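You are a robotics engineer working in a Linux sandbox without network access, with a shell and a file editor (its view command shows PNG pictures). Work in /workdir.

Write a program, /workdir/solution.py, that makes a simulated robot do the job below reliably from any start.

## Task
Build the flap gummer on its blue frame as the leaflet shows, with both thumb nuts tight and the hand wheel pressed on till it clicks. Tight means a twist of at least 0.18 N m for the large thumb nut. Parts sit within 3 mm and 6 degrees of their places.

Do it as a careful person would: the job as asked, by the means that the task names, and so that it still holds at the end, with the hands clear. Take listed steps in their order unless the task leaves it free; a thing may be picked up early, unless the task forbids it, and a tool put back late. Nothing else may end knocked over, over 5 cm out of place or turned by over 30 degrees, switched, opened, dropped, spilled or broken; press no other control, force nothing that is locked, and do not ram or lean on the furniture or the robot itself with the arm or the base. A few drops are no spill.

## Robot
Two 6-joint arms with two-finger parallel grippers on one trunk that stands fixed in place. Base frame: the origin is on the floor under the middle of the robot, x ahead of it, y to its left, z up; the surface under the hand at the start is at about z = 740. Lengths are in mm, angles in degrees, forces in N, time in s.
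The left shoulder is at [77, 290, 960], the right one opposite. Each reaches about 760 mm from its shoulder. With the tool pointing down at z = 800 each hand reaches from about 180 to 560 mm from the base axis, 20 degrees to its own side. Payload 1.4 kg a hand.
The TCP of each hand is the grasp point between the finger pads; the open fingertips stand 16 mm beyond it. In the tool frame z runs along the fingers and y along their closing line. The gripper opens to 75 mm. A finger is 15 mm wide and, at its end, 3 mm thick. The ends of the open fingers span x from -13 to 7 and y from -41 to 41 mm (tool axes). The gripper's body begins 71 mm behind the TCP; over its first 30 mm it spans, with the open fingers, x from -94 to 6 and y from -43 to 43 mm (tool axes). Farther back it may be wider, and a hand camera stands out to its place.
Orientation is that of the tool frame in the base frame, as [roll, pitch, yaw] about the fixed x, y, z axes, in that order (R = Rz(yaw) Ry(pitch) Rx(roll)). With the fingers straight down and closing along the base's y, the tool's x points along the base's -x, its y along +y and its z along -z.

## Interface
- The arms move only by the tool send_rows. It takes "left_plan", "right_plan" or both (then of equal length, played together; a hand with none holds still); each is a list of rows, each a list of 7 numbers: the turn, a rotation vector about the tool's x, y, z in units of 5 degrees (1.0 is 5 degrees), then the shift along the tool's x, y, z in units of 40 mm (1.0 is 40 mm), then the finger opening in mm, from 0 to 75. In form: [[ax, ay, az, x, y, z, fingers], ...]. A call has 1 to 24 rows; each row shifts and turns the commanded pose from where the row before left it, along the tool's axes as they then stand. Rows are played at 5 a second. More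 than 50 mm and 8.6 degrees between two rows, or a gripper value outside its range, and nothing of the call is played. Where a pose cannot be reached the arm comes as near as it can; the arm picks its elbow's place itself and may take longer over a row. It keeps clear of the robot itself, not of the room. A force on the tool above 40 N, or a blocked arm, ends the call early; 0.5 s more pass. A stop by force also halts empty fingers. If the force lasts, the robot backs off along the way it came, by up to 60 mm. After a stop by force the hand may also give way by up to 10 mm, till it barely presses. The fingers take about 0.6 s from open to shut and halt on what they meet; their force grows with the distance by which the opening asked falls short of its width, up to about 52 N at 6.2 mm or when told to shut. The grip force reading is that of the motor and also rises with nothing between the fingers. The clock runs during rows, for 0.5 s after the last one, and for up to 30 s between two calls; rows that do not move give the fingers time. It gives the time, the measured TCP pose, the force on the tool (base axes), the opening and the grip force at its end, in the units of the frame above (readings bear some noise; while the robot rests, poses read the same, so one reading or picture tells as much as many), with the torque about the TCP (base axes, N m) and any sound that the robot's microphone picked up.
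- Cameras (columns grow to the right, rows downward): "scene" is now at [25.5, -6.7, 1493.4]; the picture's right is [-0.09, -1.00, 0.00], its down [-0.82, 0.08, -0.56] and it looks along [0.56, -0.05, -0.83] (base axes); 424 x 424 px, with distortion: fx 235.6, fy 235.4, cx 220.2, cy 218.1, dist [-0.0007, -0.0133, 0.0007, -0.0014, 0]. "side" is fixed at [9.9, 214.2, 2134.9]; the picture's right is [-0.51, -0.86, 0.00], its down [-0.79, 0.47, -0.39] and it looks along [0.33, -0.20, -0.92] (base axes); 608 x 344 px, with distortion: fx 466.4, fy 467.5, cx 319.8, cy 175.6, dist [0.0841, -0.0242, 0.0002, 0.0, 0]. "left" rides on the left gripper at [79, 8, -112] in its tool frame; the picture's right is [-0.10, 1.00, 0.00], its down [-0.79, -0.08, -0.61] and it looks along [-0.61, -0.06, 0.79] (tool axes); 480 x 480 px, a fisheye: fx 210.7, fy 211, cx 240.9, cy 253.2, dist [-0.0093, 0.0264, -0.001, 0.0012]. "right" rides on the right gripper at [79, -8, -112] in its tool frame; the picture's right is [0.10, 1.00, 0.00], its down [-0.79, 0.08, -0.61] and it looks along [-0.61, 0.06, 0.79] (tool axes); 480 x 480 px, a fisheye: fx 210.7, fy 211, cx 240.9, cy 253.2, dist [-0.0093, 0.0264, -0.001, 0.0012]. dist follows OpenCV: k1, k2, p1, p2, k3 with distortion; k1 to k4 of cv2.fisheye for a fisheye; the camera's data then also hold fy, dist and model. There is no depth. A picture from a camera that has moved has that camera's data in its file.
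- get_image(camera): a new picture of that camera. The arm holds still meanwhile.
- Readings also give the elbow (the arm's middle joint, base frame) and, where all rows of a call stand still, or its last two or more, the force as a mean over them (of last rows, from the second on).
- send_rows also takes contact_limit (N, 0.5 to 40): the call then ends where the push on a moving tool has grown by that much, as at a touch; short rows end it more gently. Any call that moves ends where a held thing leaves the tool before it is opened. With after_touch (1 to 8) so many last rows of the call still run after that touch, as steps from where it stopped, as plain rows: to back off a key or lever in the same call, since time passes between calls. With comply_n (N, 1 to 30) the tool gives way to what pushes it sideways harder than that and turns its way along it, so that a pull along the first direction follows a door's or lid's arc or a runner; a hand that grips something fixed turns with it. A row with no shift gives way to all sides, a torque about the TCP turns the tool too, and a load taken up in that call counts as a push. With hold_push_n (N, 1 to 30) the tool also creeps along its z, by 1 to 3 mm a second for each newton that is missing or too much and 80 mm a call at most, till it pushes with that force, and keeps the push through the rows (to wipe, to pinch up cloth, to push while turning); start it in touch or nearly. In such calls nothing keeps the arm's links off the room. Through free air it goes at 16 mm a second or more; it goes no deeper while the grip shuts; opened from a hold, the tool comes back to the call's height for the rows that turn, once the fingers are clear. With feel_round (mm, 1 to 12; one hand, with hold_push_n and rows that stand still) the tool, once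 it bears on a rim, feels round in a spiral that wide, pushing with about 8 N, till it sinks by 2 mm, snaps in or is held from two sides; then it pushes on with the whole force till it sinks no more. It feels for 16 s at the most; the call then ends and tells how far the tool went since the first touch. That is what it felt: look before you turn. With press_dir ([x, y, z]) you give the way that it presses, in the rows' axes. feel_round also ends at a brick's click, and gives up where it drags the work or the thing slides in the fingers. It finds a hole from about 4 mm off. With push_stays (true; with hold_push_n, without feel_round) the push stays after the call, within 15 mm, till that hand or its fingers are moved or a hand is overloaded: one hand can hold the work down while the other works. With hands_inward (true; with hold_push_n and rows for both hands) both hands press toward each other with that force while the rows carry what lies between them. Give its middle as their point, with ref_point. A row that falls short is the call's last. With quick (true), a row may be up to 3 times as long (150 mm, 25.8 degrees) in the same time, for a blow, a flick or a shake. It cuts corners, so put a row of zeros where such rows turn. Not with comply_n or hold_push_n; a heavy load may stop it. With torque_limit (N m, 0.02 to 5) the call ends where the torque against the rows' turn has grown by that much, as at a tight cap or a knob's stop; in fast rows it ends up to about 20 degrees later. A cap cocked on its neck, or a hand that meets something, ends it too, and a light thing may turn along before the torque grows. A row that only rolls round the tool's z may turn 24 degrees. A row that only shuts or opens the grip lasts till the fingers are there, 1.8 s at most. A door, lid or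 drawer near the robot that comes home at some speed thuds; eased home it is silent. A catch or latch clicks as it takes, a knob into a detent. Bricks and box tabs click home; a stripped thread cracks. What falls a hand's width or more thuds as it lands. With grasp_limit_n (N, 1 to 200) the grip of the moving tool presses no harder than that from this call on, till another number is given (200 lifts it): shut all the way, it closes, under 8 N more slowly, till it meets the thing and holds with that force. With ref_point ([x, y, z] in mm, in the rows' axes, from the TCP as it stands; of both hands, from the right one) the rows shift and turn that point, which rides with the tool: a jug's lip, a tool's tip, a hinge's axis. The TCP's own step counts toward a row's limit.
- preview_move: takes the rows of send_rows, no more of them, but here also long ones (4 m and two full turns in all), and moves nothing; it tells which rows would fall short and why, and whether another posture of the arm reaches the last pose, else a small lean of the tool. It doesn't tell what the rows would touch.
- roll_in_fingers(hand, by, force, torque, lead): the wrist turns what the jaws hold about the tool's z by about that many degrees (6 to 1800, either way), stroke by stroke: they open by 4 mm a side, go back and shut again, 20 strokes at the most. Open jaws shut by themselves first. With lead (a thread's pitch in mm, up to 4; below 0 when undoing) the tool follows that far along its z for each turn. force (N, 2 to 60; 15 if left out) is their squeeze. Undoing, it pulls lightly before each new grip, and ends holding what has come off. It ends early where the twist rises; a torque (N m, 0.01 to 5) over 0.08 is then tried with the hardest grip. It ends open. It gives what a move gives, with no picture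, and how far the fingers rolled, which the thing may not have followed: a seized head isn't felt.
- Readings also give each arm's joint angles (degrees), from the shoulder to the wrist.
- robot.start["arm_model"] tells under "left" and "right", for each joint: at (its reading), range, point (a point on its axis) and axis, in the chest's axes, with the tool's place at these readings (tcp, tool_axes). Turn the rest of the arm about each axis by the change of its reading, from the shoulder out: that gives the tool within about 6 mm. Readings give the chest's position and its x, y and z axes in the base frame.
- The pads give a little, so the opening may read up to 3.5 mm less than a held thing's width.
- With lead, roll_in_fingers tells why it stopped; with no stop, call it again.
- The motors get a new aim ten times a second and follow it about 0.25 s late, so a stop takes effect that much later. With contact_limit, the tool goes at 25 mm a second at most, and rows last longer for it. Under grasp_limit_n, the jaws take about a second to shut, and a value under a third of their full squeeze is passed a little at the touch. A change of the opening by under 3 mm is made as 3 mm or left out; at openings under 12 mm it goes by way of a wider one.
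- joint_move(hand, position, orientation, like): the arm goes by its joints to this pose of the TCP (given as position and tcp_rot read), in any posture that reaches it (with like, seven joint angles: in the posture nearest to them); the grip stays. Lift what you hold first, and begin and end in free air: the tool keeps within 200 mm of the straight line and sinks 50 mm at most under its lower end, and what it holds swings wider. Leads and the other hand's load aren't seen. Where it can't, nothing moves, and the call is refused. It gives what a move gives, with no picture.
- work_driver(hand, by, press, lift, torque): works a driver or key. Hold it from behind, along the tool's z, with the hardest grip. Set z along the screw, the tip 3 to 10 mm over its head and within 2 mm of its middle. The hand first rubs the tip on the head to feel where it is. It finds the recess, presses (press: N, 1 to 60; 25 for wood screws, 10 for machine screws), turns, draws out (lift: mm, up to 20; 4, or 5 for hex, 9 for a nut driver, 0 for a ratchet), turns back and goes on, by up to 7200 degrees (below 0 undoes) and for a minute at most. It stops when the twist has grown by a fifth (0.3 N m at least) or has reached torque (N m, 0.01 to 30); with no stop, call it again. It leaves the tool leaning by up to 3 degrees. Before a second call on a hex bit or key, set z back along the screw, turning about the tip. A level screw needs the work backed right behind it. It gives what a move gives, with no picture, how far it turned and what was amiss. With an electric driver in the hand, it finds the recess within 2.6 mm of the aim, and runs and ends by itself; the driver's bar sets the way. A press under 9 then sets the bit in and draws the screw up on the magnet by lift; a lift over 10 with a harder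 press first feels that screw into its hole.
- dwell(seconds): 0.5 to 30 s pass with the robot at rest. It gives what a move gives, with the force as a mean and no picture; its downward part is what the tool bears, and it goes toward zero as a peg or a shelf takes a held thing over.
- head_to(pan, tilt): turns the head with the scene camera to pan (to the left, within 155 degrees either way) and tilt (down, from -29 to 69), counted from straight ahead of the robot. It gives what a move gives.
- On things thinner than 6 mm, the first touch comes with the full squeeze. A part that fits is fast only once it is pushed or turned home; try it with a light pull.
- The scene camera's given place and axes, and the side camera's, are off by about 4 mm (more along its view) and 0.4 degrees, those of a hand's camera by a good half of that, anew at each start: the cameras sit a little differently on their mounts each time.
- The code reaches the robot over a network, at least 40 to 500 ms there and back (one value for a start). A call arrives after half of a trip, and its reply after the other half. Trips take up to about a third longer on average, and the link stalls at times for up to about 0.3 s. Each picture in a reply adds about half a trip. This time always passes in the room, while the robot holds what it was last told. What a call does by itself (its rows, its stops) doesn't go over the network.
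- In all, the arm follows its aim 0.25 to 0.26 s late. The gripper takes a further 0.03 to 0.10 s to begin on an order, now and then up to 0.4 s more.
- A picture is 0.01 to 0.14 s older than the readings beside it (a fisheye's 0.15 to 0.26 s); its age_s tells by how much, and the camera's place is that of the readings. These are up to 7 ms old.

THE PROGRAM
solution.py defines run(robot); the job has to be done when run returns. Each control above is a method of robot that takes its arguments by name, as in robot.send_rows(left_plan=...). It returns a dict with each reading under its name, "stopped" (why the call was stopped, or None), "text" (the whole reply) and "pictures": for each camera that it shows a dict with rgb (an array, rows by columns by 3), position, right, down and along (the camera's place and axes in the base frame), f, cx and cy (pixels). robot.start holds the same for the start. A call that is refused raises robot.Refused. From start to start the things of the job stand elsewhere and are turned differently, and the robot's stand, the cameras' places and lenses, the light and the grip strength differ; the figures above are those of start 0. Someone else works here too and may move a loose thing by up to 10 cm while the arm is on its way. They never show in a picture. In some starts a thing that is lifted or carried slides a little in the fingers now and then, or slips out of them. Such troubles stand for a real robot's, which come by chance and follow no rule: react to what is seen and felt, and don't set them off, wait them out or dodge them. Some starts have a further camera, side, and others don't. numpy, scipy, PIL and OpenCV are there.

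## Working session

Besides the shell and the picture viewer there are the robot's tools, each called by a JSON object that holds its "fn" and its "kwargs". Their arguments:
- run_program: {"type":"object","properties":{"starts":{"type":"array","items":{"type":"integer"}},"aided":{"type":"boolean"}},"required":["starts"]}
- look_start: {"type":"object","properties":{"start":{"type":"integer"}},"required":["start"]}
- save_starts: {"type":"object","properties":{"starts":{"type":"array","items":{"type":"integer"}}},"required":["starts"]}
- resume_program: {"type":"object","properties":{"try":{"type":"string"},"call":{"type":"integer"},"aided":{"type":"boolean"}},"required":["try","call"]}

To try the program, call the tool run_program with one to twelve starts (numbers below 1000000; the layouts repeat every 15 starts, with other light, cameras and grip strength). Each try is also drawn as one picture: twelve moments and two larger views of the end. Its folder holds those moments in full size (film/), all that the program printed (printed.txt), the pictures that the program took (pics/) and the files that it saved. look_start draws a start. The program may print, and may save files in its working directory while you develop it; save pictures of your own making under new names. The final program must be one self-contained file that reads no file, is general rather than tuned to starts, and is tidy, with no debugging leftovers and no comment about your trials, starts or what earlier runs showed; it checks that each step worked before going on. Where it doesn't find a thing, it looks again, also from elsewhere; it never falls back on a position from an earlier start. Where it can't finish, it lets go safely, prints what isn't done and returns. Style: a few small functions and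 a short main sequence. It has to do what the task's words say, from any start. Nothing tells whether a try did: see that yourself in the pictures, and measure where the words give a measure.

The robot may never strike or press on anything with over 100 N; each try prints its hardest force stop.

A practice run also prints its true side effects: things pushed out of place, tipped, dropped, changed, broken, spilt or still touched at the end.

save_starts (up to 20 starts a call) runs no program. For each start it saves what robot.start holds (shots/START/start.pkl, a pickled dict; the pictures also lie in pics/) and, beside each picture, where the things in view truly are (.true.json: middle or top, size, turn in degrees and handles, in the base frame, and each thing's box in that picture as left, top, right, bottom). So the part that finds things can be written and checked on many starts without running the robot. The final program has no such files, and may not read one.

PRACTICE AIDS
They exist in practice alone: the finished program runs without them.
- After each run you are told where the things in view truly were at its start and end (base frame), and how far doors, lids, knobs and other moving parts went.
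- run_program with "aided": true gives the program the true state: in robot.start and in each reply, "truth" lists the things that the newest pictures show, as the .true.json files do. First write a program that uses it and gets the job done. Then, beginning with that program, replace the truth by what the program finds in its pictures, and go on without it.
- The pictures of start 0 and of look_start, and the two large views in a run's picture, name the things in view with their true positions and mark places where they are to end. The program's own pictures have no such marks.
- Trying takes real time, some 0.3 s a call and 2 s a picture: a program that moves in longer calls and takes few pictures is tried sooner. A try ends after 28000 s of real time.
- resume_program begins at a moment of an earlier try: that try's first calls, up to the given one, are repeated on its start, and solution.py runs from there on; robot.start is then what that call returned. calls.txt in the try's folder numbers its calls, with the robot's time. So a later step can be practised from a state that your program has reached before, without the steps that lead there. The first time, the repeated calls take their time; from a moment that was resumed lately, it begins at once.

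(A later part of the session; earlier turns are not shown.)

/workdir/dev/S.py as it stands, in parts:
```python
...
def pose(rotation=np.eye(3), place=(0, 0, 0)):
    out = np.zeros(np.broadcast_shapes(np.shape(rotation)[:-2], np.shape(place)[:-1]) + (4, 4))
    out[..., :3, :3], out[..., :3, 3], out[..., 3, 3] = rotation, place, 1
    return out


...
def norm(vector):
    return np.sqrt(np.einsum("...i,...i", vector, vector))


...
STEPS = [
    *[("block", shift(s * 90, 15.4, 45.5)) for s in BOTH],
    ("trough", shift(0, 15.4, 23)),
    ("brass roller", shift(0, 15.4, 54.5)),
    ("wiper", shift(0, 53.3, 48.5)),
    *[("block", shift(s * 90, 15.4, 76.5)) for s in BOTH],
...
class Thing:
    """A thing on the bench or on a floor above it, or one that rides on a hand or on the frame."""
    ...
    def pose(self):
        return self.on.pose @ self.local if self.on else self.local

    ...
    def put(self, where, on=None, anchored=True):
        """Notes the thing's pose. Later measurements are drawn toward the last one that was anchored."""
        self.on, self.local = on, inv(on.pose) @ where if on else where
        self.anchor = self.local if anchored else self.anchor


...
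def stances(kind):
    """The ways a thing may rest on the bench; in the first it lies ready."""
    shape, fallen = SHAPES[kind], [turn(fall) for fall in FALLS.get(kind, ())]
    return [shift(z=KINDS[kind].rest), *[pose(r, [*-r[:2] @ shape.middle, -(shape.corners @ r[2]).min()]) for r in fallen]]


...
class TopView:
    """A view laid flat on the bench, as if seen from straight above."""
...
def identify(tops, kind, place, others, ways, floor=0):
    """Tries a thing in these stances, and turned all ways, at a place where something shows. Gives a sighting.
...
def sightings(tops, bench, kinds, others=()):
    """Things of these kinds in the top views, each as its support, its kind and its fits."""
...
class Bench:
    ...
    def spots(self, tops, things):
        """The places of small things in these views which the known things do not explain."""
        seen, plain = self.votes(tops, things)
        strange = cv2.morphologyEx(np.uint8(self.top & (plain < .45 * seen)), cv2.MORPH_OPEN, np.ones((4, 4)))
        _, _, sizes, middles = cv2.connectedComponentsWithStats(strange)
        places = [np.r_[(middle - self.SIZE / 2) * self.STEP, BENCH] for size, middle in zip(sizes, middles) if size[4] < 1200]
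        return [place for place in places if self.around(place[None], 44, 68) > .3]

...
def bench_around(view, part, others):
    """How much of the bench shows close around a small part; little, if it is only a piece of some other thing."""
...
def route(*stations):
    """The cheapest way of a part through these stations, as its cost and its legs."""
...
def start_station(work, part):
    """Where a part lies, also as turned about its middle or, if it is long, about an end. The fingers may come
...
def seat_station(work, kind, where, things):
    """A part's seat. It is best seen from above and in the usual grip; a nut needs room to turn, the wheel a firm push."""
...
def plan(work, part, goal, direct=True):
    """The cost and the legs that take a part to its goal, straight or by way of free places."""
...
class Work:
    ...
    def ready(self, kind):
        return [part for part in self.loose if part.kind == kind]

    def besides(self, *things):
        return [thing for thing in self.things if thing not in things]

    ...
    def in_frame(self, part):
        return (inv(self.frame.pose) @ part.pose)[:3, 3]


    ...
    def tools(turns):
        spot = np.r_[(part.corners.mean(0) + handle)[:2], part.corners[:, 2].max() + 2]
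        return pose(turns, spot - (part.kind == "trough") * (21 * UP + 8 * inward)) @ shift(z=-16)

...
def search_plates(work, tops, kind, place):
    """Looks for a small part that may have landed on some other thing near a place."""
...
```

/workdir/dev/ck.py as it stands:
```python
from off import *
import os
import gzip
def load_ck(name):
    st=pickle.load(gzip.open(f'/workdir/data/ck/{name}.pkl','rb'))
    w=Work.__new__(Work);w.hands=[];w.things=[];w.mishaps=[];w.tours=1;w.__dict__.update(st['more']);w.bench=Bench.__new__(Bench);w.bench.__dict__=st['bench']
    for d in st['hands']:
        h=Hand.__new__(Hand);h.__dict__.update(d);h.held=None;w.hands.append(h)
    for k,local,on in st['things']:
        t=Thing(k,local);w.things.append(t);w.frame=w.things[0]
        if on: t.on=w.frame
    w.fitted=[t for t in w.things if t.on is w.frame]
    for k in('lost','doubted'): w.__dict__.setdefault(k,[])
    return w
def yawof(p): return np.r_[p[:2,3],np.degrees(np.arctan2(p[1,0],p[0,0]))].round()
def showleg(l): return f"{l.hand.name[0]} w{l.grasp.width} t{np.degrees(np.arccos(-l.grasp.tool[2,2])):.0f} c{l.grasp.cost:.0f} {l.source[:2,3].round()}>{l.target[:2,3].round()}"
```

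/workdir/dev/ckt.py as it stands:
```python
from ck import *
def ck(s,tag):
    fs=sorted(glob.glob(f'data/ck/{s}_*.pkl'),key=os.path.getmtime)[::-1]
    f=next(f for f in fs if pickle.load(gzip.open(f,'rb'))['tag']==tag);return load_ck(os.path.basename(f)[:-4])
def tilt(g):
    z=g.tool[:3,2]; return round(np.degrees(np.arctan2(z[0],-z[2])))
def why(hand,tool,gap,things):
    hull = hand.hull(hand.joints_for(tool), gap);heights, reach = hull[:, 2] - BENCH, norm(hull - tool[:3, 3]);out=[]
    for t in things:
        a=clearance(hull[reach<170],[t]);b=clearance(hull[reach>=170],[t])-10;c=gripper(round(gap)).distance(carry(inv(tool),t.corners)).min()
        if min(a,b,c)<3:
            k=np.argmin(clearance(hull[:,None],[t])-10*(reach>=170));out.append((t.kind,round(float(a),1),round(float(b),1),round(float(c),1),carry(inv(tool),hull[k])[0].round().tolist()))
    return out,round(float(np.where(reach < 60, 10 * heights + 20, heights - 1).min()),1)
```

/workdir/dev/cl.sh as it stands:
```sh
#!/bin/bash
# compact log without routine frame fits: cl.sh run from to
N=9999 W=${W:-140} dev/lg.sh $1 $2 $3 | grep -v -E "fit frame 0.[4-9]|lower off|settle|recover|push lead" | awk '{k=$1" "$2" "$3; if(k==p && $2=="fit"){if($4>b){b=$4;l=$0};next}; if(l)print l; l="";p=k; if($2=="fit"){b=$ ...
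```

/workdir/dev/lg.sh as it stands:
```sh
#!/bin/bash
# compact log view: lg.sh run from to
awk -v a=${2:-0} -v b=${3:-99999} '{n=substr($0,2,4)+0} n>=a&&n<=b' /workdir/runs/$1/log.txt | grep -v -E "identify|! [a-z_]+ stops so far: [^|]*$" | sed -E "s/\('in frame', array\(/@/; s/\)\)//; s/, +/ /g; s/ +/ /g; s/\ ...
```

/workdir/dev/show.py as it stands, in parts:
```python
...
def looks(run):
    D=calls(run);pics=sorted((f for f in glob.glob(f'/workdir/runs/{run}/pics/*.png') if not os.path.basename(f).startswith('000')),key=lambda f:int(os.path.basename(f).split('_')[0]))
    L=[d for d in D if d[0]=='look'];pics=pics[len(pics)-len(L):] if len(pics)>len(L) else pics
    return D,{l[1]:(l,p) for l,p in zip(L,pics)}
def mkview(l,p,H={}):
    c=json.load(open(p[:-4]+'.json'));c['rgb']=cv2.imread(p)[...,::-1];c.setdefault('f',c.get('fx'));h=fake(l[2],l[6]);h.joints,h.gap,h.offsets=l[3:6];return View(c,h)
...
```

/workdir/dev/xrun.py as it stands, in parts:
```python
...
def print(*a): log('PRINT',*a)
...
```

```bash
cd /workdir; for s in 114 117 119; do echo == $s; N=99999 W=150 dev/lg.sh 028_start$s 0 99999 | grep -E "FORCED|PRINT|search|survey|GAVE" | head -24; done; for s in 110 111 112 113 115 116 118; do echo == $s;  N=99999 W=150 dev/lg.sh 028_start$s 0 99999 | grep -E -A7 "FORCED DROP block" | grep -E "FORCED|search"; done
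```

```text
== 114
95 survey 21 missing [] offsets [-0.3 -0.5 0 1.2 -0.6 2.4] [-1.5 -0.9 0.9 3.2 1.6 0.3] cpu33
247 PRINT Trying again since the trough is not where it was.
256 search 21 missing [] offsets [-0.3 -0.5 0 1.2 -0.6 2.4] [-1.5 -0.9 0.9 3.2 1.6 0.3] 
412 FORCED DROP block 0.4 at [507 479.9 907.8] in frame [-84.1 75 164.6]
412 PRINT Trying again since forced drop.
421 search_plates [] cpu13
421 search 20 missing ['block'] offsets [-0.3 -0.5 0 1.2 -0.6 2.4] [-1.5 -0.9 0.9 3.2 1.6 0.3] cpu14
561 survey 21 missing [] offsets [0.3 -0.5 0.3 0.7 -0.5 2.4] [-0.1 -0.1 0.2 1.3 0.2 0.2] cpu29
666 PRINT Trying again since the block is not where it was.
676 search_plates [] cpu12
676 search 20 missing ['block'] offsets [0.3 -0.5 0.3 0.7 -0.5 2.4] [-0.1 -0.1 0.2 1.3 0.2 0.2] cpu15
676 GAVE UP 6 no more surveys
750 FORCED DROP cap table at [790.3 312.1 822.3] in frame [98 357.1 81.4]
750 PRINT Trying again since forced drop.
759 search_plates [('cap' array([789.2 313.7 759.8]) np.float64(19.799999999999955] 
759 search 20 missing ['block'] offsets [0.3 -0.5 0.3 0.7 -0.5 2.4] [-0.1 -0.1 0.2 1.3 0.2 0.2] 
778 PRINT Trying again since the cap is not where it was.
788 search 20 missing ['block'] offsets [0.3 -0.5 0.3 0.7 -0.5 2.4] [-0.1 -0.1 0.2 1.3 0.2 0.2] 
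806 PRINT Trying again since the fingers did not get the cap.
815 search 20 missing ['block'] offsets [0.3 -0.5 0.3 0.7 -0.5 2.4] [-0.1 -0.1 0.2 1.3 0.2 0.2] 
827 PRINT Trying again since the fingers did not get the cap.
836 search 20 missing ['block'] offsets [0.3 -0.5 0.3 0.7 -0.5 2.4] [-0.1 -0.1 0.2 1.3 0.2 0.2] 
846 PRINT Trying again since the fingers did not get the cap.
855 search 20 missing ['block'] offsets [0.3 -0.5 0.3 0.7 -0.5 2.4] [-0.1 -0.1 0.2 1.3 0.2 0.2] 
== 117
87 survey 21 missing [] offsets [-0.1 -0.4 -0.1 -0.7 0.1 2.7] [-0.4 -0.6 0.2 -0.7 -0.5 -0.8] cpu41
324 FORCED DROP block trough at [471.3 347.2 786.5] in frame [377.1 -100.1 41]
324 PRINT Trying again since forced drop.
336 search 21 missing [] offsets [-0.1 -0.4 -0.1 -0.7 0.1 2.7] [-0.4 -0.6 0.2 -0.7 -0.5 -0.8] 
375 PRINT Trying again since the block is not where it was.
384 search_plates [] cpu7
384 search 20 missing ['block'] offsets [-0.1 -0.4 -0.1 -0.7 0.1 2.7] [-0.4 -0.6 0.2 -0.7 -0.5 -0.8] cpu8
599 PRINT Trying again since the brass roller does not sit at its place.
842 survey 20 missing ['block'] offsets [-0.1 -0.1 -0.6 -0.8 0.1 3] [-0.6 -0.6 0 -0.7 -0.5 -0.8] cpu30
851 search_plates [] cpu18
851 search 20 missing ['block'] offsets [-0.1 -0.1 -0.6 -0.8 0.1 3] [-0.6 -0.6 0 -0.7 -0.5 -0.8] cpu18
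861 search_plates [] cpu21
861 search 20 missing ['block'] offsets [-0.1 -0.1 -0.6 -0.8 0.1 3] [-0.6 -0.6 0 -0.7 -0.5 -0.8] cpu24
871 search_plates [] cpu20
871 search 20 missing ['block'] offsets [-0.1 -0.1 -0.6 -0.8 0.1 3] [-0.6 -0.6 0 -0.7 -0.5 -0.8] cpu21
877 search_plates [] 
877 search 20 missing ['block'] offsets [-0.1 -0.1 -0.6 -0.8 0.1 3] [-0.6 -0.6 0 -0.7 -0.5 -0.8] cpu6
877 GAVE UP 6 no more surveys
1189 FORCED DROP buffer 0.45 at [417.3 -285.7 903.9] in frame [-232.8 77.2 159.9]
1189 PRINT Trying again since forced drop.
1198 search 20 missing ['block'] offsets [-0.1 -0.1 -0.6 -0.8 0.1 3] [-0.6 -0.6 0 -0.7 -0.5 -0.8] 
1552 PRINT Trying again since the hand wheel does not click.
1658 FORCED DROP table 0.25 at [491 -309.5 811.5] in frame [-266.5 9.2 66.2]
1658 PRINT Trying again since forced drop.
== 119
78 survey 21 missing [] offsets [-0.4 -0.2 0 1.6 -1.2 -1.7] [-1.3 -0.1 0.6 4 -0.3 -1.9] cpu31
400 FORCED DROP block table at [488.5 -355.5 795.1] in frame [279.5 25.9 54]
400 PRINT Trying again since forced drop.
409 search_plates [('block' array([487.8 -356.1 759.8]) np.float64(19.799999999999955] 
409 search 21 missing [] offsets [-0.4 -0.2 0 1.6 -1.2 -1.7] [-1.3 -0.1 0.6 4 -0.3 -1.9] cpu5
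412 PRINT Trying again since the block is not where it was.
421 search_plates [('block' array([487.6 -357.1 759.8]) np.float64(19.799999999999955] 
421 search 21 missing [] offsets [-0.4 -0.2 0 1.6 -1.2 -1.7] [-1.3 -0.1 0.6 4 -0.3 -1.9] cpu5
424 PRINT Trying again since the block is not where it was.
433 search_plates [('block' array([487.9 -356.6 759.8]) np.float64(19.799999999999955] 
433 search 21 missing [] offsets [-0.4 -0.2 0 1.6 -1.2 -1.7] [-1.3 -0.1 0.6 4 -0.3 -1.9] cpu5
436 PRINT Trying again since the block is not where it was.
445 search_plates [('block' array([487.7 -356.4 759.8]) np.float64(19.799999999999955] 
445 search 21 missing [] offsets [-0.4 -0.2 0 1.6 -1.2 -1.7] [-1.3 -0.1 0.6 4 -0.3 -1.9] cpu5
448 PRINT Trying again since the block is not where it was.
457 search_plates [('block' array([487.5 -356.1 759.8]) np.float64(19.799999999999955] 
457 search 21 missing [] offsets [-0.4 -0.2 0 1.6 -1.2 -1.7] [-1.3 -0.1 0.6 4 -0.3 -1.9] cpu6
460 PRINT Trying again since the block is not where it was.
469 search_plates [('block' array([487.9 -356.2 759.8]) np.float64(19.799999999999955] 
469 search 21 missing [] offsets [-0.4 -0.2 0 1.6 -1.2 -1.7] [-1.3 -0.1 0.6 4 -0.3 -1.9] cpu7
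472 PRINT Trying again since the block is not where it was.
481 search_plates [('block' array([488.8 -356.8 759.8]) np.float64(19.799999999999955] 
481 search 21 missing [] offsets [-0.4 -0.2 0 1.6 -1.2 -1.7] [-1.3 -0.1 0.6 4 -0.3 -1.9] cpu6
484 PRINT Trying again since the block is not where it was.
== 110
== 111
289 FORCED DROP block frame at [393.6 -32.4 820] in frame [7.7 -19.4 76.5]
298 search_plates [('block' array([388.5 -23 765.4]) np.float64(25.40009888630118] cpu25
298 search 21 missing [] offsets [1 0 -0.3 3.1 0.1 -0.5] [0.7 -0.1 -0.2 0.7 -0.7 -2.5] cpu26
== 112
== 113
== 115
== 116
== 118
```

```bash
cd /workdir; N=70 W=170 dev/cl.sh 028_start117 324 450; echo; N=60 W=170 dev/cl.sh 028_start114 750 880;  C=0 G=3 S=420 ./py dev/show.py 028_start117 333 336 374 381 384 420
```

```text
324 grip 34/200 -> 34.2 0.1 z 65.3 F [0.7 0.4 -0.5]
324 FORCED DROP block trough at [471.3 347.2 786.5] in frame [377.1 -100.1 41]
324 PRINT Trying again since forced drop.
325 grip 34/200 -> 34.2 0.0 z 57.2 F [2.6 5.6 -1.9]
326 grip 54/200 -> 54.3 0.1 z 56.7 F [0.0 -0.2 -0.1]
336 search 21 missing [] offsets [-0.1 -0.4 -0.1 -0.7 0.1 2.7] [-0.4 -0.6 0.2 -0.7 -0.5 -0.8] 
336 plan block 20.8 l w20.6 t0 c0 [450 203]>[392 192] q[-11 35 20 -54 0 69] || r w20.6 t30 c0 [392 192]>[453 -134] q[25 27 23 -77 -5 -10] 
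336 plan block 20.9 l w20.6 t10 c0 [508 179]>[376 184] q[-18 30 27 -58 10 75] || r w20.6 t30 c0 [376 184]>[453 -134] q[25 27 23 -77 -5 -10] 
336 plan block 20.6 l w20.6 t0 c0 [453 454]>[376 184] q[-13 32 24 -55 0 71] || r w20.6 t30 c0 [376 184]>[453 -134] q[25 27 23 -77 -5 -10] 
336 plan block 19.5 r w20.6 t40 c0 [458 140]>[453 -134] q[26 23 35 -95 -8 -10] 
342 fit block 0.70 moved [0.1 -0.1 0.7 4.4 1.1 5.3] z 5.3 
344 fit block 0.38 moved [-0.3 0.5 -0.5 1.7 -0.3 0.9] z 6.2 
347 grip 0/200 -> 20.4 50.1 z 35.5 F [-3.0 -2.8 -0.3]
348 pick True 
352 fit block 0.71 moved [0.5 0.1 -0.1 0.2 -1.1 -0.4] @[0 0.2 -0.2 -90.8 14.3 131.7] TRUE [-90.5 12.9] foot 135 tilt 0
354 fit block 0.71 moved [-1.1 0 0.1 -0.1 -0.9 0.3] @[1.5 0.1 0 -90.1 17.4 112.4] TRUE [-90.8 16.1] foot 113 tilt 0
357 fit block 0.71 moved [-0.4 0.1 0.1 0 0.9 -0.3] @[0.7 -0.4 0.2 -89.1 11.5 115.3] TRUE [-89.9 10.8] foot 116 tilt 1
359 dip 22.6 went 7.8 F [-6.3 -1.1 6.0]
361 enter 
364 sink True 
365 grip 0/200 -> 20.4 49.9 z 75.4 F [-2.0 0.4 2.2]
366 grip 42/200 -> 42.3 0.1 z 75.5 F [-0.1 0.5 -1.3]
368 fit block 0.64 moved [0.8 -0.1 -0.5 -0.4 -1.6 -5.4] @[-0.8 0.1 -0.5 -89.6 17 46.1] TRUE [-89.8 15.9] foot 46 tilt 0
368 see_mounted [0.5 -0.2 -0.5 -0.9 0.2 -0.1] 
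368 mount 
368 CHECKPOINT 1
368 plan block 9.2 l w20.6 t10 c0 [450 203]>[418 42] q[-35 45 -11 -39 7 43] 
368 plan block 9.4 l w20.6 t10 c0 [508 179]>[418 42] q[-35 45 -11 -39 7 43] 
368 plan block 10.3 l w20.6 t10 c0 [453 454]>[418 42] q[-35 45 -11 -39 7 43] 
375 fit block 0.01 moved [0 0 0.3 12.5 -12.5 0] z 0.0 
375 PRINT Trying again since the block is not where it was.
376 grip 75/200 -> 74.7 0.0 z 106.8 F [0.0 0.7 0.3]
377 grip 75/200 -> 74.7 0.0 z 106.8 F [-0.2 -0.3 0.4]
384 search_plates [] cpu7
384 search 20 missing ['block'] offsets [-0.1 -0.4 -0.1 -0.7 0.1 2.7] [-0.4 -0.6 0.2 -0.7 -0.5 -0.8] cpu8
384 plan block 9.4 l w20.6 t10 c0 [508 179]>[418 42] q[-35 45 -11 -39 7 43] 
384 plan block 10.3 l w20.6 t10 c0 [453 454]>[418 42] q[-35 45 -11 -39 7 43] 
387 fit block 0.73 moved [-0.1 0 -1.2 -0.4 -1.9 0.9] z 0.9 
389 fit block 0.71 moved [-0.1 0 0.4 -0.2 1.1 0.5] z 1.5 
392 grip 0/200 -> 20.4 49.9 z 34.5 F [0.5 0.4 0.9]
393 pick True 
396 fit block 0.81 moved [-0.1 0 0.1 -0.2 1 -0.6] @[0.1 0 -0.1 89.6 15.9 137] TRUE [85.5 13.4] foot 137 tilt 0
398 fit block 0.72 moved [-0.8 -0.1 0 0.1 -0.2 -0.1] @[0.7 0 -0.2 89.8 14.8 114.4] TRUE [90.8 14.3] foot 115 tilt 0
403 fit block 0.72 moved [0.3 0.3 -0.2 0 0.2 -0] @[0.4 0.3 1.6 88.8 13.7 114.2] TRUE [87.6 13.9] foot 115 tilt 1
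408 dip 21.4 went 18.1 F [-2.2 1.4 -1.3]
408 enter 
411 sink True 
412 grip 0/200 -> 20.4 49.7 z 81.2 F [-1.3 -0.4 0.3]
413 grip 42/200 -> 42.3 0.1 z 81.3 F [-1.4 1.2 -0.3]
415 fit block 0.59 moved [0.5 -0.9 -0.4 -0.2 0.1 0.3] @[-0.5 0.9 -0.4 90.2 15.3 45.8] TRUE [89.8 14.5] foot 46 tilt 0
415 see_mounted [0.5 -0.9 -0.4 0.1 0.2 0.3] 
415 mount 
415 CHECKPOINT 2
415 plan trough 10.3 l w50 t20 c0 [461 333]>[431 -45] q[-41 54 -20 -49 -13 -38] 
418 fit trough 0.60 moved [1.4 -0.3 0 -0.4 -0.1 1.1] z 1.1 
420 fit trough 0.59 moved [1.8 -0.1 0 -0.5 -0.6 0.1] z 1.2 
424 grip 0/200 -> 49.5 50.1 z 25.5 F [0.1 0.9 -0.3]
425 pick True 
429 fit trough 0.49 moved [-0.2 -0.1 0 1.1 0.1 4] @[0.8 -0.6 -0.1 1.9 17.3 135.7] TRUE [2.6 17.7] foot 133 tilt 1
431 fit trough 0.48 moved [-0.1 0 0 0.2 0 4.7] @[0.4 -0.8 -0.1 1.3 17 112.7] TRUE [1.4 16.9] foot 114 tilt 0
438 dip 17.3 went 18.1 F [1.8 -0.9 -1.3]
438 enter 
440 fit trough 0.58 moved [0.1 -0.1 0 0.1 0 0.1] @[-0.4 0.5 0 -1.3 13.7 85.2] TRUE [-1 15.4] foot 84 tilt 2
441 dip 19.7 went 20.6 F [-0.2 0.0 -3.0]
441 enter 
444 fit trough 0.58 moved [0.1 -0.1 -0.1 -1.2 0.1 0.3] @[-0.2 0.2 -0.2 0.5 15.6 36.7] TRUE [0.2 16.1] foot 36 tilt 1

750 grip 35/200 -> 34.9 0.0 z 96.3 F [-2.3 0.4 0.1]
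750 FORCED DROP cap table at [790.3 312.1 822.3] in frame [98 357.1 81.4]
750 PRINT Trying again since forced drop.
751 grip 35/200 -> 34.9 0.0 z 85.4 F [-2.2 0.2 -0.7]
752 grip 55/200 -> 55.1 0.1 z 74.9 F [5.4 0.1 -1.9]
759 search_plates [('cap' array([789.2 313.7 759.8]) np.float64(19.799999999999955] 
759 search 20 missing ['block'] offsets [0.3 -0.5 0.3 0.7 -0.5 2.4] [-0.1 -0.1 0.2 1.3 0.2 0.2] 
759 plan cap inf 
762 fit cap 0.63 moved [-0.7 0 0.6 -0.3 -0.2 4.3] z 24.1 
763 grip 0/200 -> 0.0 41.5 z 122.0 F [1.4 -0.4 0.1]
767 dip 14.0 went 7.8 F [-0.5 0.0 0.1]
772 ! send_rows the left forearm leant on something up to 16 N
773 ! send_rows the left forearm leant on something up to 16 N
774 ! send_rows the left forearm leant on something up to 12 N
775 ! send_rows the left forearm leant on something up to 16 N
776 ! send_rows the left forearm leant on something up to 7 N
777 grip 75/200 -> 74.9 0.0 z 65.8 F [0.4 0.6 -1.0]
778 fit cap 0.47 moved [-0.8 -0.4 1.8 38.5 -23.6 3.1] z 3.1 
778 PRINT Trying again since the cap is not where it was.
779 grip 75/200 -> 74.9 0.1 z 65.8 F [-0.6 0.5 -0.9]
780 grip 75/200 -> 74.9 0.0 z 65.8 F [0.1 0.1 -0.5]
788 search 20 missing ['block'] offsets [0.3 -0.5 0.3 0.7 -0.5 2.4] [-0.1 -0.1 0.2 1.3 0.2 0.2] 
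788 plan cap 32.6 l w57.8 t50 c0 [693 385]>[112 568] q[56 29 47 -72 50 94] || l w57.8 t0 c0 [112 568]>[449 314] q[8 31 2 -33 0 80] 
791 fit cap 0.54 moved [-1.1 -0.8 4.8 5.3 -0.8 7.4] z 7.4 
793 fit cap 0.51 moved [-2.8 0.5 7.8 0.2 1.6 1.5] z 8.8 
806 grip 0/200 -> 0.0 41.7 z 28.7 F [3.8 -0.5 1.0]
806 PRINT Trying again since the fingers did not get the cap.
807 grip 0/200 -> 0.0 41.7 z 28.4 F [0.5 0.7 0.3]
808 grip 20/200 -> 20.0 0.1 z 28.4 F [0.5 0.3 0.2]
815 search 20 missing ['block'] offsets [0.3 -0.5 0.3 0.7 -0.5 2.4] [-0.1 -0.1 0.2 1.3 0.2 0.2] 
815 plan cap 28.8 l w57.8 t40 c0 [664 392]>[256 508] q[63 28 42 -68 -39 -96] || l w57.8 t0 c0 [256 508]>[449 314] q[8 31 2 -33 0 80] 
818 fit cap 0.62 moved [-0.6 -0.8 6 5.4 1 5.4] z 5.4 
820 fit cap 0.56 moved [-0.8 0.2 4.7 0 0 0.6] z 5.9 
823 dip 18.2 went 3.0 F [2.6 0.1 4.6]
823 along sight 4.9
826 dip 15.3 went 4.5 F [3.5 0.5 4.6]
826 along sight 0.9
827 grip 0/200 -> 0.0 37.5 z 29.8 F [3.9 0.5 0.6]
827 PRINT Trying again since the fingers did not get the cap.
828 grip 0/200 -> 0.0 37.1 z 28.6 F [3.1 -0.9 0.9]
829 grip 20/200 -> 20.0 0.0 z 27.5 F [8.0 -1.0 2.8]
836 search 20 missing ['block'] offsets [0.3 -0.5 0.3 0.7 -0.5 2.4] [-0.1 -0.1 0.2 1.3 0.2 0.2] 
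836 plan cap 39.5 l w57.8 t30 c0 [651 422]>[464 152] q[-19 36 26 -92 -5 -12] || l w57.8 t0 c0 [464 152]>[449 314] q[8 31 2 -33 0 80] 
839 fit cap 0.73 moved [-0.5 -0.6 -0.4 2.8 0.2 2.7] z 2.7 
841 fit cap 0.67 moved [0.1 -0.6 -0.3 -0.1 1.3 -0.5] z 2.1 
843 dip 17.6 went 1.4 F [-10.0 -0.7 1.9]
843 along sight 6.0
845 dip 12.0 went 1.5 F [-0.9 -0.1 2.6]
845 along sight 0.4
846 grip 0/200 -> 0.0 41.5 z 27.0 F [0.7 -0.3 -1.3]
846 PRINT Trying again since the fingers did not get the cap.
847 grip 0/200 -> 0.0 41.8 z 27.1 F [3.1 1.2 0.1]
848 grip 20/200 -> 20.0 0.1 z 27.0 F [2.4 -0.7 -0.4]
855 search 20 missing ['block'] offsets [0.3 -0.5 0.3 0.7 -0.5 2.4] [-0.1 -0.1 0.2 1.3 0.2 0.2] 
855 plan cap 37.6 l w57.8 t50 c0 [678 411]>[112 568] q[56 29 47 -72 50 94] || l w57.8 t0 c0 [112 568]>[449 314] q[8 31 2 -33 0 80] 
858 fit cap 0.77 moved [0 -0.9 1.5 -1.3 2.1 3.4] z 3.4 
860 fit cap 0.66 moved [0 -0.7 0.4 0 0.8 -0.2] z 3.2 
862 dip 17.8 went 1.4 F [0.7 0.5 1.7]
862 along sight 6.2
865 dip 11.8 went 1.5 F [-3.5 -0.1 1.8]
```

View /tmp/o.png

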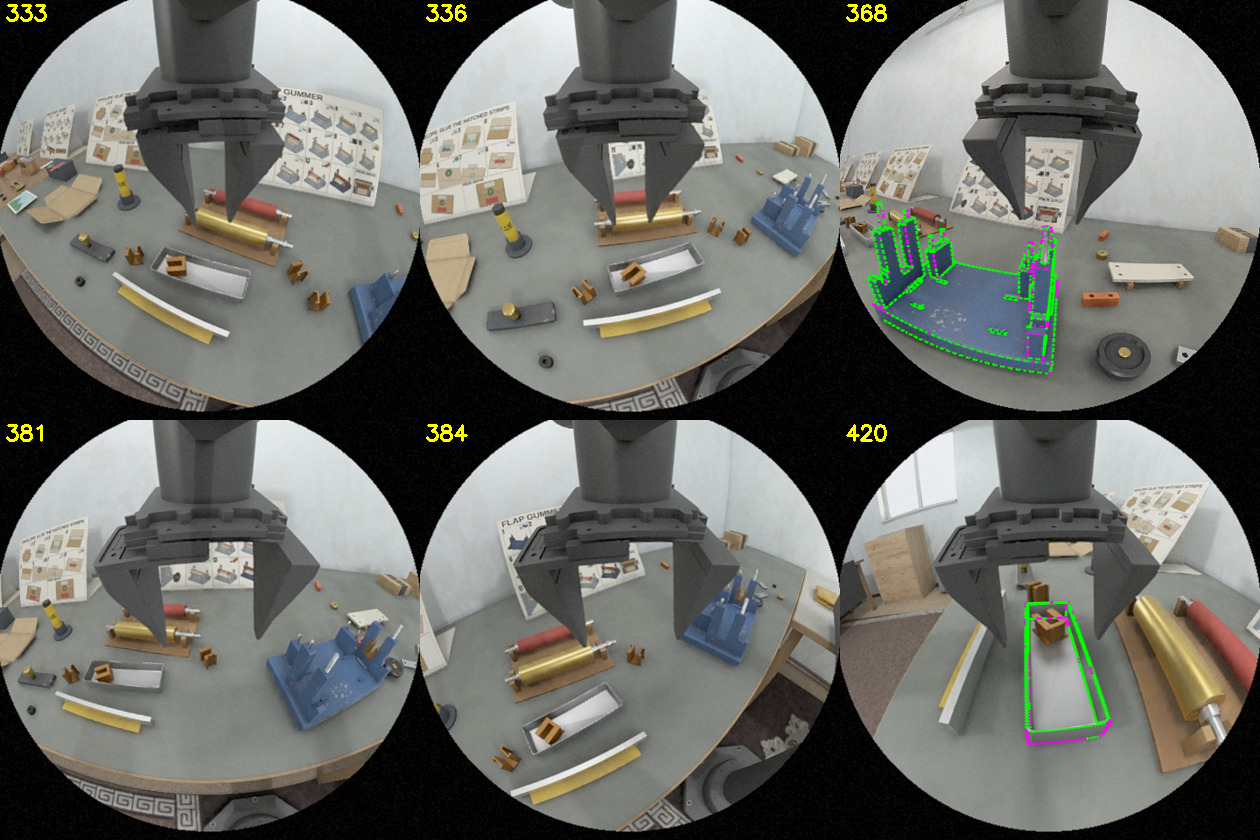

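```bash
cd /workdir; cat /tmp/sp.py; N=12 W=170 dev/cl.sh 028_start117 290 324; cat > /tmp/t12.py <<'EOF'
from ckt import *
from show import *
import S
np.set_printoptions(precision=0,suppress=True,linewidth=200)
run,n,back,kind,place,tag=sys.argv[1],int(sys.argv[2]),int(sys.argv[3]),sys.argv[4],np.array(eval(sys.argv[5]),float),int(sys.argv[6])
D,L=looks(run);wd=next(d for d in D if d[0]=='world' and d[1]>=n);w=ck(int(run[-3:]),tag)
w.things=[Thing(k,p) for k,p,on in wd[2]];w.frame=w.things[0];w.bench.__dict__=wd[3]
print([(t.kind,t.place) for t in w.things if t.kind==kind])
if len(sys.argv)>7: w.things=[t for t in w.things if not(t.kind==kind and norm(t.place[:2]-eval(sys.argv[7]))<10)]
tops=[TopView(mkview(*L[k])) for k in sorted(L) if n-back<k<=n]
places = [spot for spot in (place, *w.bench.spots(tops, w.things)) if norm((spot - place)[:2]) < 220]
found = [identify(tops, kind, spot, w.things, stances(kind)) for spot in places]
for tag,ff in (('id',found),('si',sightings(tops, w.bench, [kind], w.things))):
  for s,k,fits in ff:
    if fits: print(tag,'%.2f'%s,['%.2f'%f.share for f in fits],fits[0].pose[:3,3],fits[0].pose[2,:3].round(1).tolist(),'around %.2f'%bench_around(fits[0].view,Thing(k,fits[0].pose),w.things))
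m=len(w.things);search_plates(w,tops,kind,place);print('plates',[(t.place,t.pose[2,:3],t.floor) for t in w.things[m:]])
EOF
./py /tmp/t12.py 028_start117 336 8 block "(471,347,760)" 1 "(450,203)"
```

```text
import time,re
from show import *
import S
np.set_printoptions(precision=1,suppress=True,linewidth=200)
class W: pass
def test(run,n,kinds,pairs=None):
    D,L=looks(run);wd=next(d for d in D if d[0]=='world' and d[1]>=n);ks=[k for k in sorted(L) if k<=n]
    things=[Thing(k,p) for k,p,on in wd[2]]
    vs=[mkview(*L[k]) for k in (ks[-2:] if not pairs else [k for k in ks if k>n-pairs])];tops=[TopView(v) for v in vs]
    for kind in kinds:
        for th in things:
            if th.kind in PLATES and any(t.shows(th.place,40) for t in tops):
                got=[];old=S.identify
                def idf(*a,**k):
                    r=old(*a,**k);got.append(r[0]);return r
                S.identify=idf;w=W();w.things=list(things);t0=time.time();search_plates(w,tops,kind,th.place);S.identify=old
                print(run,n,kind,th.kind,len(got),'best %.2f'%max(got,default=0),[(t.place,round(t.floor,1)) for t in w.things[len(things):]],'%.0fs'%(time.time()-t0),flush=True)
a=sys.argv[1:]
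test(a[0],int(a[1]),a[2].split(','),int(a[3]) if len(a)>3 else None)
301 grip 0/200 -> 5.4 50.1 z 133.3 F [-0.3 -0.1 0.5]
301 take_pin 
305 drag 
306 grip 0/200 -> 5.4 49.8 z 132.8 F [-0.4 1.2 -0.6]
307 grip 25/200 -> 25.5 0.0 z 133.1 F [0.2 0.2 0.3]
309 PULLED [453 -17 112] want [440 -49 106] got [449 -42 102] pin off [4.2 6.7]
309 choose_tow [449 -42 102] > [449 -42 102] n 0 cost 2 way [] 
309 CHECKPOINT 0
309 plan block 24.4 l w20.6 t10 c0 [450 203]>[356 576] q[53 41 12 -53 -10 94] || l w20.6 t40 c0 [356 576]>[453 -134] q[-61 69 -41 -40 37 -114] 
309 plan block 21.4 r w20.6 t50 c0 [508 179]>[428 -556] q[-22 42 19 -84 -45 -57] || r w20.6 t10 c0 [428 -556]>[453 -134] q[23 41 -5 -44 -1 -10] 
309 plan block 24.4 l w20.6 t10 c0 [453 454]>[356 576] q[53 41 12 -53 -10 94] || l w20.6 t40 c0 [356 576]>[453 -134] q[-61 69 -41 -40 37 -114] 
309 plan block 15.1 r w20.6 t30 c0 [386 178]>[453 -134] q[25 27 23 -77 -5 -10] 
[('block', array([450., 203., 740.])), ('block', array([508., 179., 740.])), ('block', array([453., 454., 740.])), ('block', array([458., 140., 740.]))]
id 0.59 ['0.78', '0.69'] [467. 357. 757.] [-1.0, -0.0, 0.0] around 1.00
si 0.62 ['0.68', '0.66'] [457. 140. 739.] [0.0, -0.0, 1.0] around 1.00
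si 0.24 ['0.57'] [461. 367. 742.] [0.0, -0.0, 1.0] around 1.00
si 0.53 ['0.74', '0.71'] [506. 176. 734.] [-0.0, 0.0, 1.0] around 1.00
si 0.53 ['0.78', '0.69'] [452. 453. 738.] [0.0, -0.0, 1.0] around 1.00
si 0.11 ['0.30'] [657. 381. 741.] [-0.0, 0.0, 1.0] around 1.00
plates [(array([466., 357., 752.]), array([-1.,  0.,  0.]), np.float64(1.5))]
```

```bash
cd /workdir; C=0 G=3 S=420 ./py dev/show.py 028_start114 418 421 663 673 676 750; N=30 W=170 dev/cl.sh 028_start114 640 680; ls runs/028_start114; ./py /tmp/t12.py 028_start114 421 8 block "(507,480,900)" 1
```

```text
644 dip 14.0 went 9.3 F [-3.5 -1.8 0.6]
650 grip 75/200 -> 75.1 0.1 z 91.3 F [0.4 -0.4 0.2]
651 fit block 0.71 moved [0 0.9 0.2 -0.7 0.9 -8.5] z 14.2 
651 draw_nearer 
651 plan block inf 
654 fit block 0.64 moved [-0.1 0.9 0 0 1.4 -1.3] z 15.6 
655 grip 0/200 -> 0.0 38.5 z 125.3 F [2.4 0.5 0.5]
660 dip 14.0 went 12.0 F [2.6 0.3 -0.4]
665 grip 75/200 -> 74.9 0.0 z 70.7 F [1.2 0.2 -1.3]
666 fit block 0.15 moved [0.1 -1 -0.2 -0.5 -1.1 33.5] z 12.2 
666 PRINT Trying again since the block is not where it was.
667 grip 75/200 -> 74.9 0.0 z 71.3 F [2.2 -0.4 -0.3]
668 grip 75/200 -> 75.1 0.1 z 71.3 F [0.6 0.3 -0.5]
676 search_plates [] cpu12
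676 search 20 missing ['block'] offsets [0.3 -0.5 0.3 0.7 -0.5 2.4] [-0.1 -0.1 0.2 1.3 0.2 0.2] cpu15
676 GAVE UP 6 no more surveys
676 CHECKPOINT 7
676 plan red roller 8.9 l w27.8 t0 c0 [283 708]>[448 399] q[20 37 -1 -37 1 69] 
680 fit red roller 0.57 moved [0 -0.6 1 0.1 1.9 5.2] z 30.2 
calls.txt
dump.pkl
film
film.png
log.txt
pics
printed.txt
solution.py
[('block', array([447., 486., 789.])), ('block', array([449., 306., 788.])), ('block', array([274., 256., 740.]))]
si 0.15 ['0.40'] [540. 355. 742.] [-0.0, 0.0, 1.0] around 0.75
si 0.13 ['0.49'] [518. 404. 741.] [-0.0, -0.0, 1.0] around 1.00
si 0.19 ['0.41', '0.31'] [533. 341. 739.] [-0.0, 0.0, 1.0] around 1.00
si 0.03 ['0.14'] [476. 502. 740.] [-0.0, -0.0, 1.0] around 1.00
plates []
```

View /tmp/o.png

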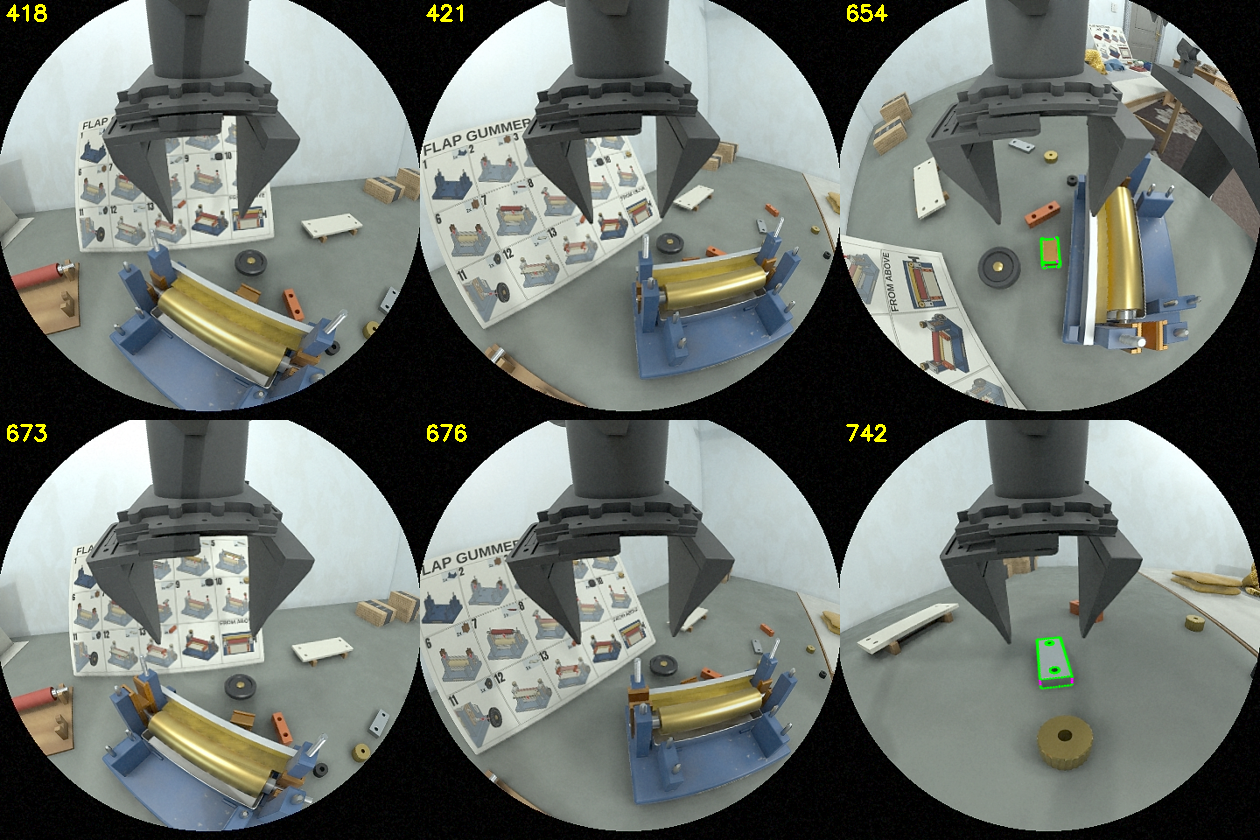

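```bash
cd /workdir; N=60 W=170 dev/cl.sh 028_start114 555 645; cat > /tmp/t13.py <<'EOF'
from ckt import *
from show import *
import S
np.set_printoptions(precision=1,suppress=True,linewidth=200)
run,n,tag=sys.argv[1],int(sys.argv[2]),int(sys.argv[3])
D,L=looks(run);wd=next(d for d in D if d[0]=='world' and d[1]>=n);w=ck(int(run[-3:]),tag);print(wd[1])
w.things=[Thing(k,p) for k,p,on in wd[2]];w.frame=w.things[0];w.bench.__dict__=wd[3]
for t,(k,p,on) in zip(w.things,wd[2]):
    if on: t.put(t.pose,w.frame)
for p in w.ready('block'):
    print(p.pose[:3].round(2),w.in_frame(p))
    st=start_station(w,p);print('self',route(st,st)[0])
    c,legs=plan(w,p,seat_station(w,'block',w.frame.pose@STEPS[6][1],w.besides(p)));print(c,[showleg(l)[:40] for l in legs])
    st=start_station(w,p)
    for side in (0,1):
      for gi,g in enumerate(st.grasps):
        for k in range(st.costs.shape[2]):
          if np.isfinite(st.costs[side,0,k,gi]) and g.cost<6: print(side,g.width,tilt(g),k,'%.0f'%st.costs[side,0,k,gi],why(w.hands[side],st.tools[0,k,gi],st.openings[0,k,gi],w.besides(p)))
EOF
./py /tmp/t13.py 028_start114 561 6
```

```text
561 survey 21 missing [] offsets [0.3 -0.5 0.3 0.7 -0.5 2.4] [-0.1 -0.1 0.2 1.3 0.2 0.2] cpu29
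561 plan block inf 
564 fit block 0.69 moved [0.4 1.3 2.1 -0.8 0 1.2] z 13.3 
565 grip 0/200 -> 0.0 35.4 z 127.4 F [0.0 -0.2 -0.4]
570 dip 14.0 went 10.4 F [0.5 0.3 0.7]
576 grip 75/200 -> 74.5 0.1 z 91.3 F [-0.8 -0.2 -1.1]
577 fit block 0.76 moved [0 0.6 1.4 -0.7 1.6 8.3] z 14.9 
577 draw_nearer 
577 plan block inf 
580 fit block 0.65 moved [0 -0.2 -0.5 0.8 -0.1 1.5] z 14.9 
581 grip 0/200 -> 0.0 37.5 z 123.2 F [-3.2 0.0 -0.8]
585 dip 14.0 went 9.4 F [-3.3 -0.1 0.1]
590 grip 75/200 -> 75.1 0.1 z 88.7 F [-3.3 -0.4 -0.9]
591 fit block 0.70 moved [-0.2 4.2 0.7 -6.4 2.2 -4.7] z 15.5 
591 draw_nearer 
591 plan block inf 
594 fit block 0.73 moved [0.2 0.7 0.6 1.2 1.2 -1.5] z 16.7 
595 grip 0/200 -> 0.0 37.4 z 124.9 F [2.2 0.3 0.8]
599 dip 14.0 went 12.2 F [-2.5 -0.3 0.6]
604 grip 75/200 -> 74.9 0.0 z 87.6 F [4.8 1.5 0.6]
605 fit block 0.74 moved [-0.4 0 -0.2 -3.5 2 3.3] z 15.3 
605 draw_nearer 
605 plan block inf 
608 fit block 0.68 moved [0 0.4 0.3 0.7 0.5 0.9] z 15.9 
609 grip 0/200 -> 0.0 38.0 z 124.8 F [0.3 0.4 -0.5]
613 dip 14.0 went 9.3 F [0.2 0.5 1.3]
619 grip 75/200 -> 75.1 0.2 z 90.2 F [0.5 0.4 0.0]
620 fit block 0.67 moved [0.3 3.9 1.7 -4.3 0.4 -2.3] z 13.7 
620 draw_nearer 
620 plan block inf 
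623 fit block 0.64 moved [-0.3 1 -1.2 -0.7 2.4 -2.2] z 16.1 
624 grip 0/200 -> 0.0 35.2 z 122.3 F [-0.1 0.8 -1.2]
628 dip 14.0 went 11.2 F [-2.8 -0.2 1.1]
634 grip 75/200 -> 74.5 0.1 z 92.3 F [-0.7 0.1 -0.8]
635 fit block 0.71 moved [0.3 1.5 0 -4.9 1.3 6.7] z 14.6 
635 draw_nearer 
635 plan block inf 
638 fit block 0.63 moved [-0.1 -0.3 0.4 0.8 0.4 1.5] z 15.0 
639 grip 0/200 -> 0.0 38.6 z 124.6 F [0.2 0.0 -0.8]
644 dip 14.0 went 9.3 F [-3.5 -1.8 0.6]
561
[[  1.    0.   -0.1 529.1]
 [ -0.1   0.   -1.  419.7]
 [  0.    1.    0.  753.3]] [-18.7  97.2  13.3]
self inf
inf []
0 20.6 0 0 1 ([('frame', -2.2, 15.0, 15.9, [6.0, 25.0, -0.0]), ('wiper', -3.2, 15.0, 26.8, [6.0, 40.0, -38.0])], 38.2)
0 20.6 0 0 2 ([('frame', -4.1, 10.3, 9.3, [6.0, 27.0, -7.0]), ('wiper', -5.0, 15.0, 13.9, [6.0, 47.0, -55.0])], 13.2)
0 20.6 0 0 3 ([('frame', -4.1, 15.0, -5.3, [6.0, 27.0, -7.0]), ('wiper', -5.9, 15.0, -1.3, [2.0, 46.0, -64.0]), ('trough', 2.9, 15.0, 4.6, [2.0, 46.0, -64.0]), ('buffer', -0.7, 15.0, 59.1, [90.0, 15.0, -102.0])], -14.7)
0 20.6 0 1 3 ([('frame', -24.8, 15.0, -10.8, [-64.0, -42.0, -43.0]), ('wiper', -6.4, 15.0, -4.7, [-18.0, -46.0, -64.0]), ('trough', 2.1, 15.0, 2.1, [-25.0, -46.0, -64.0]), ('buffer', -2.8, 15.0, -4.2, [-90.0, -7.0, -90.0]), ('nut', 11.2, -1.5, 26.6, [-95.0, 50.0, -167.0]), ('fence', -6.1, 15.0, -3.1, [-45.0, 22.0, -35.0]), ('cap', 25.0, -5.9, 66.7, [-111.0, 93.0, -179.0])], -27.4)
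0 20.6 0 1 2 ([('frame', -22.2, 15.0, -8.8, [-64.0, -42.0, -43.0]), ('wiper', -6.4, 15.0, -4.7, [-25.0, -46.0, -64.0]), ('trough', 2.1, 15.0, 2.1, [-32.0, -46.0, -64.0]), ('buffer', 0.2, 15.0, -3.7, [-90.0, -7.0, -90.0]), ('fence', -6.6, 15.0, -5.0, [-45.0, 22.0, -35.0])], -10.5)
0 20.6 0 1 1 ([('frame', -11.2, 15.0, -10.7, [-75.0, -45.0, -48.0]), ('wiper', -6.5, 15.0, -9.3, [-46.0, -46.0, -52.0]), ('trough', 2.1, 15.0, 2.1, [-39.0, -46.0, -64.0]), ('fence', 0.3, 15.0, 0.3, [-35.0, 33.0, -22.0])], 7.0)
0 20.6 0 0 1 ([('frame', -2.7, 15.0, 12.7, [6.0, 27.0, -7.0]), ('wiper', -3.6, 15.0, 19.4, [3.0, 37.0, -68.0])], 25.7)
0 20.6 0 1 2 ([('frame', -17.2, 15.0, -10.8, [-69.0, -44.0, -46.0]), ('wiper', -6.6, 15.0, -5.1, [-32.0, -46.0, -64.0]), ('trough', 2.2, 15.0, 2.1, [-46.0, -46.0, -52.0]), ('fence', -3.7, 15.0, -3.4, [-36.0, 33.0, -23.0])], -1.8)
0 20.6 0 1 1 ([('frame', -6.9, 15.0, -8.9, [-28.0, -29.0, -12.0]), ('wiper', -6.4, 15.0, -9.9, [-46.0, -46.0, -52.0]), ('trough', 2.2, 15.0, 2.1, [-52.0, -46.0, -52.0]), ('fence', 2.5, 15.0, 2.6, [-32.0, 31.0, -18.0])], 12.3)
0 20.6 0 1 1 ([('frame', -5.2, 15.0, -10.1, [-28.0, -29.0, -13.0]), ('wiper', -6.3, 15.0, -6.8, [-46.0, -46.0, -52.0]), ('trough', 2.0, 15.0, 2.1, [-52.0, -46.0, -52.0])], 17.6)
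0 20.6 0 1 1 ([('frame', -5.1, 15.0, -10.8, [-24.0, -27.0, -7.0]), ('wiper', -6.2, 15.0, -3.8, [-46.0, -46.0, -52.0]), ('trough', 2.1, 15.0, 2.1, [-52.0, -46.0, -52.0])], 22.9)
```

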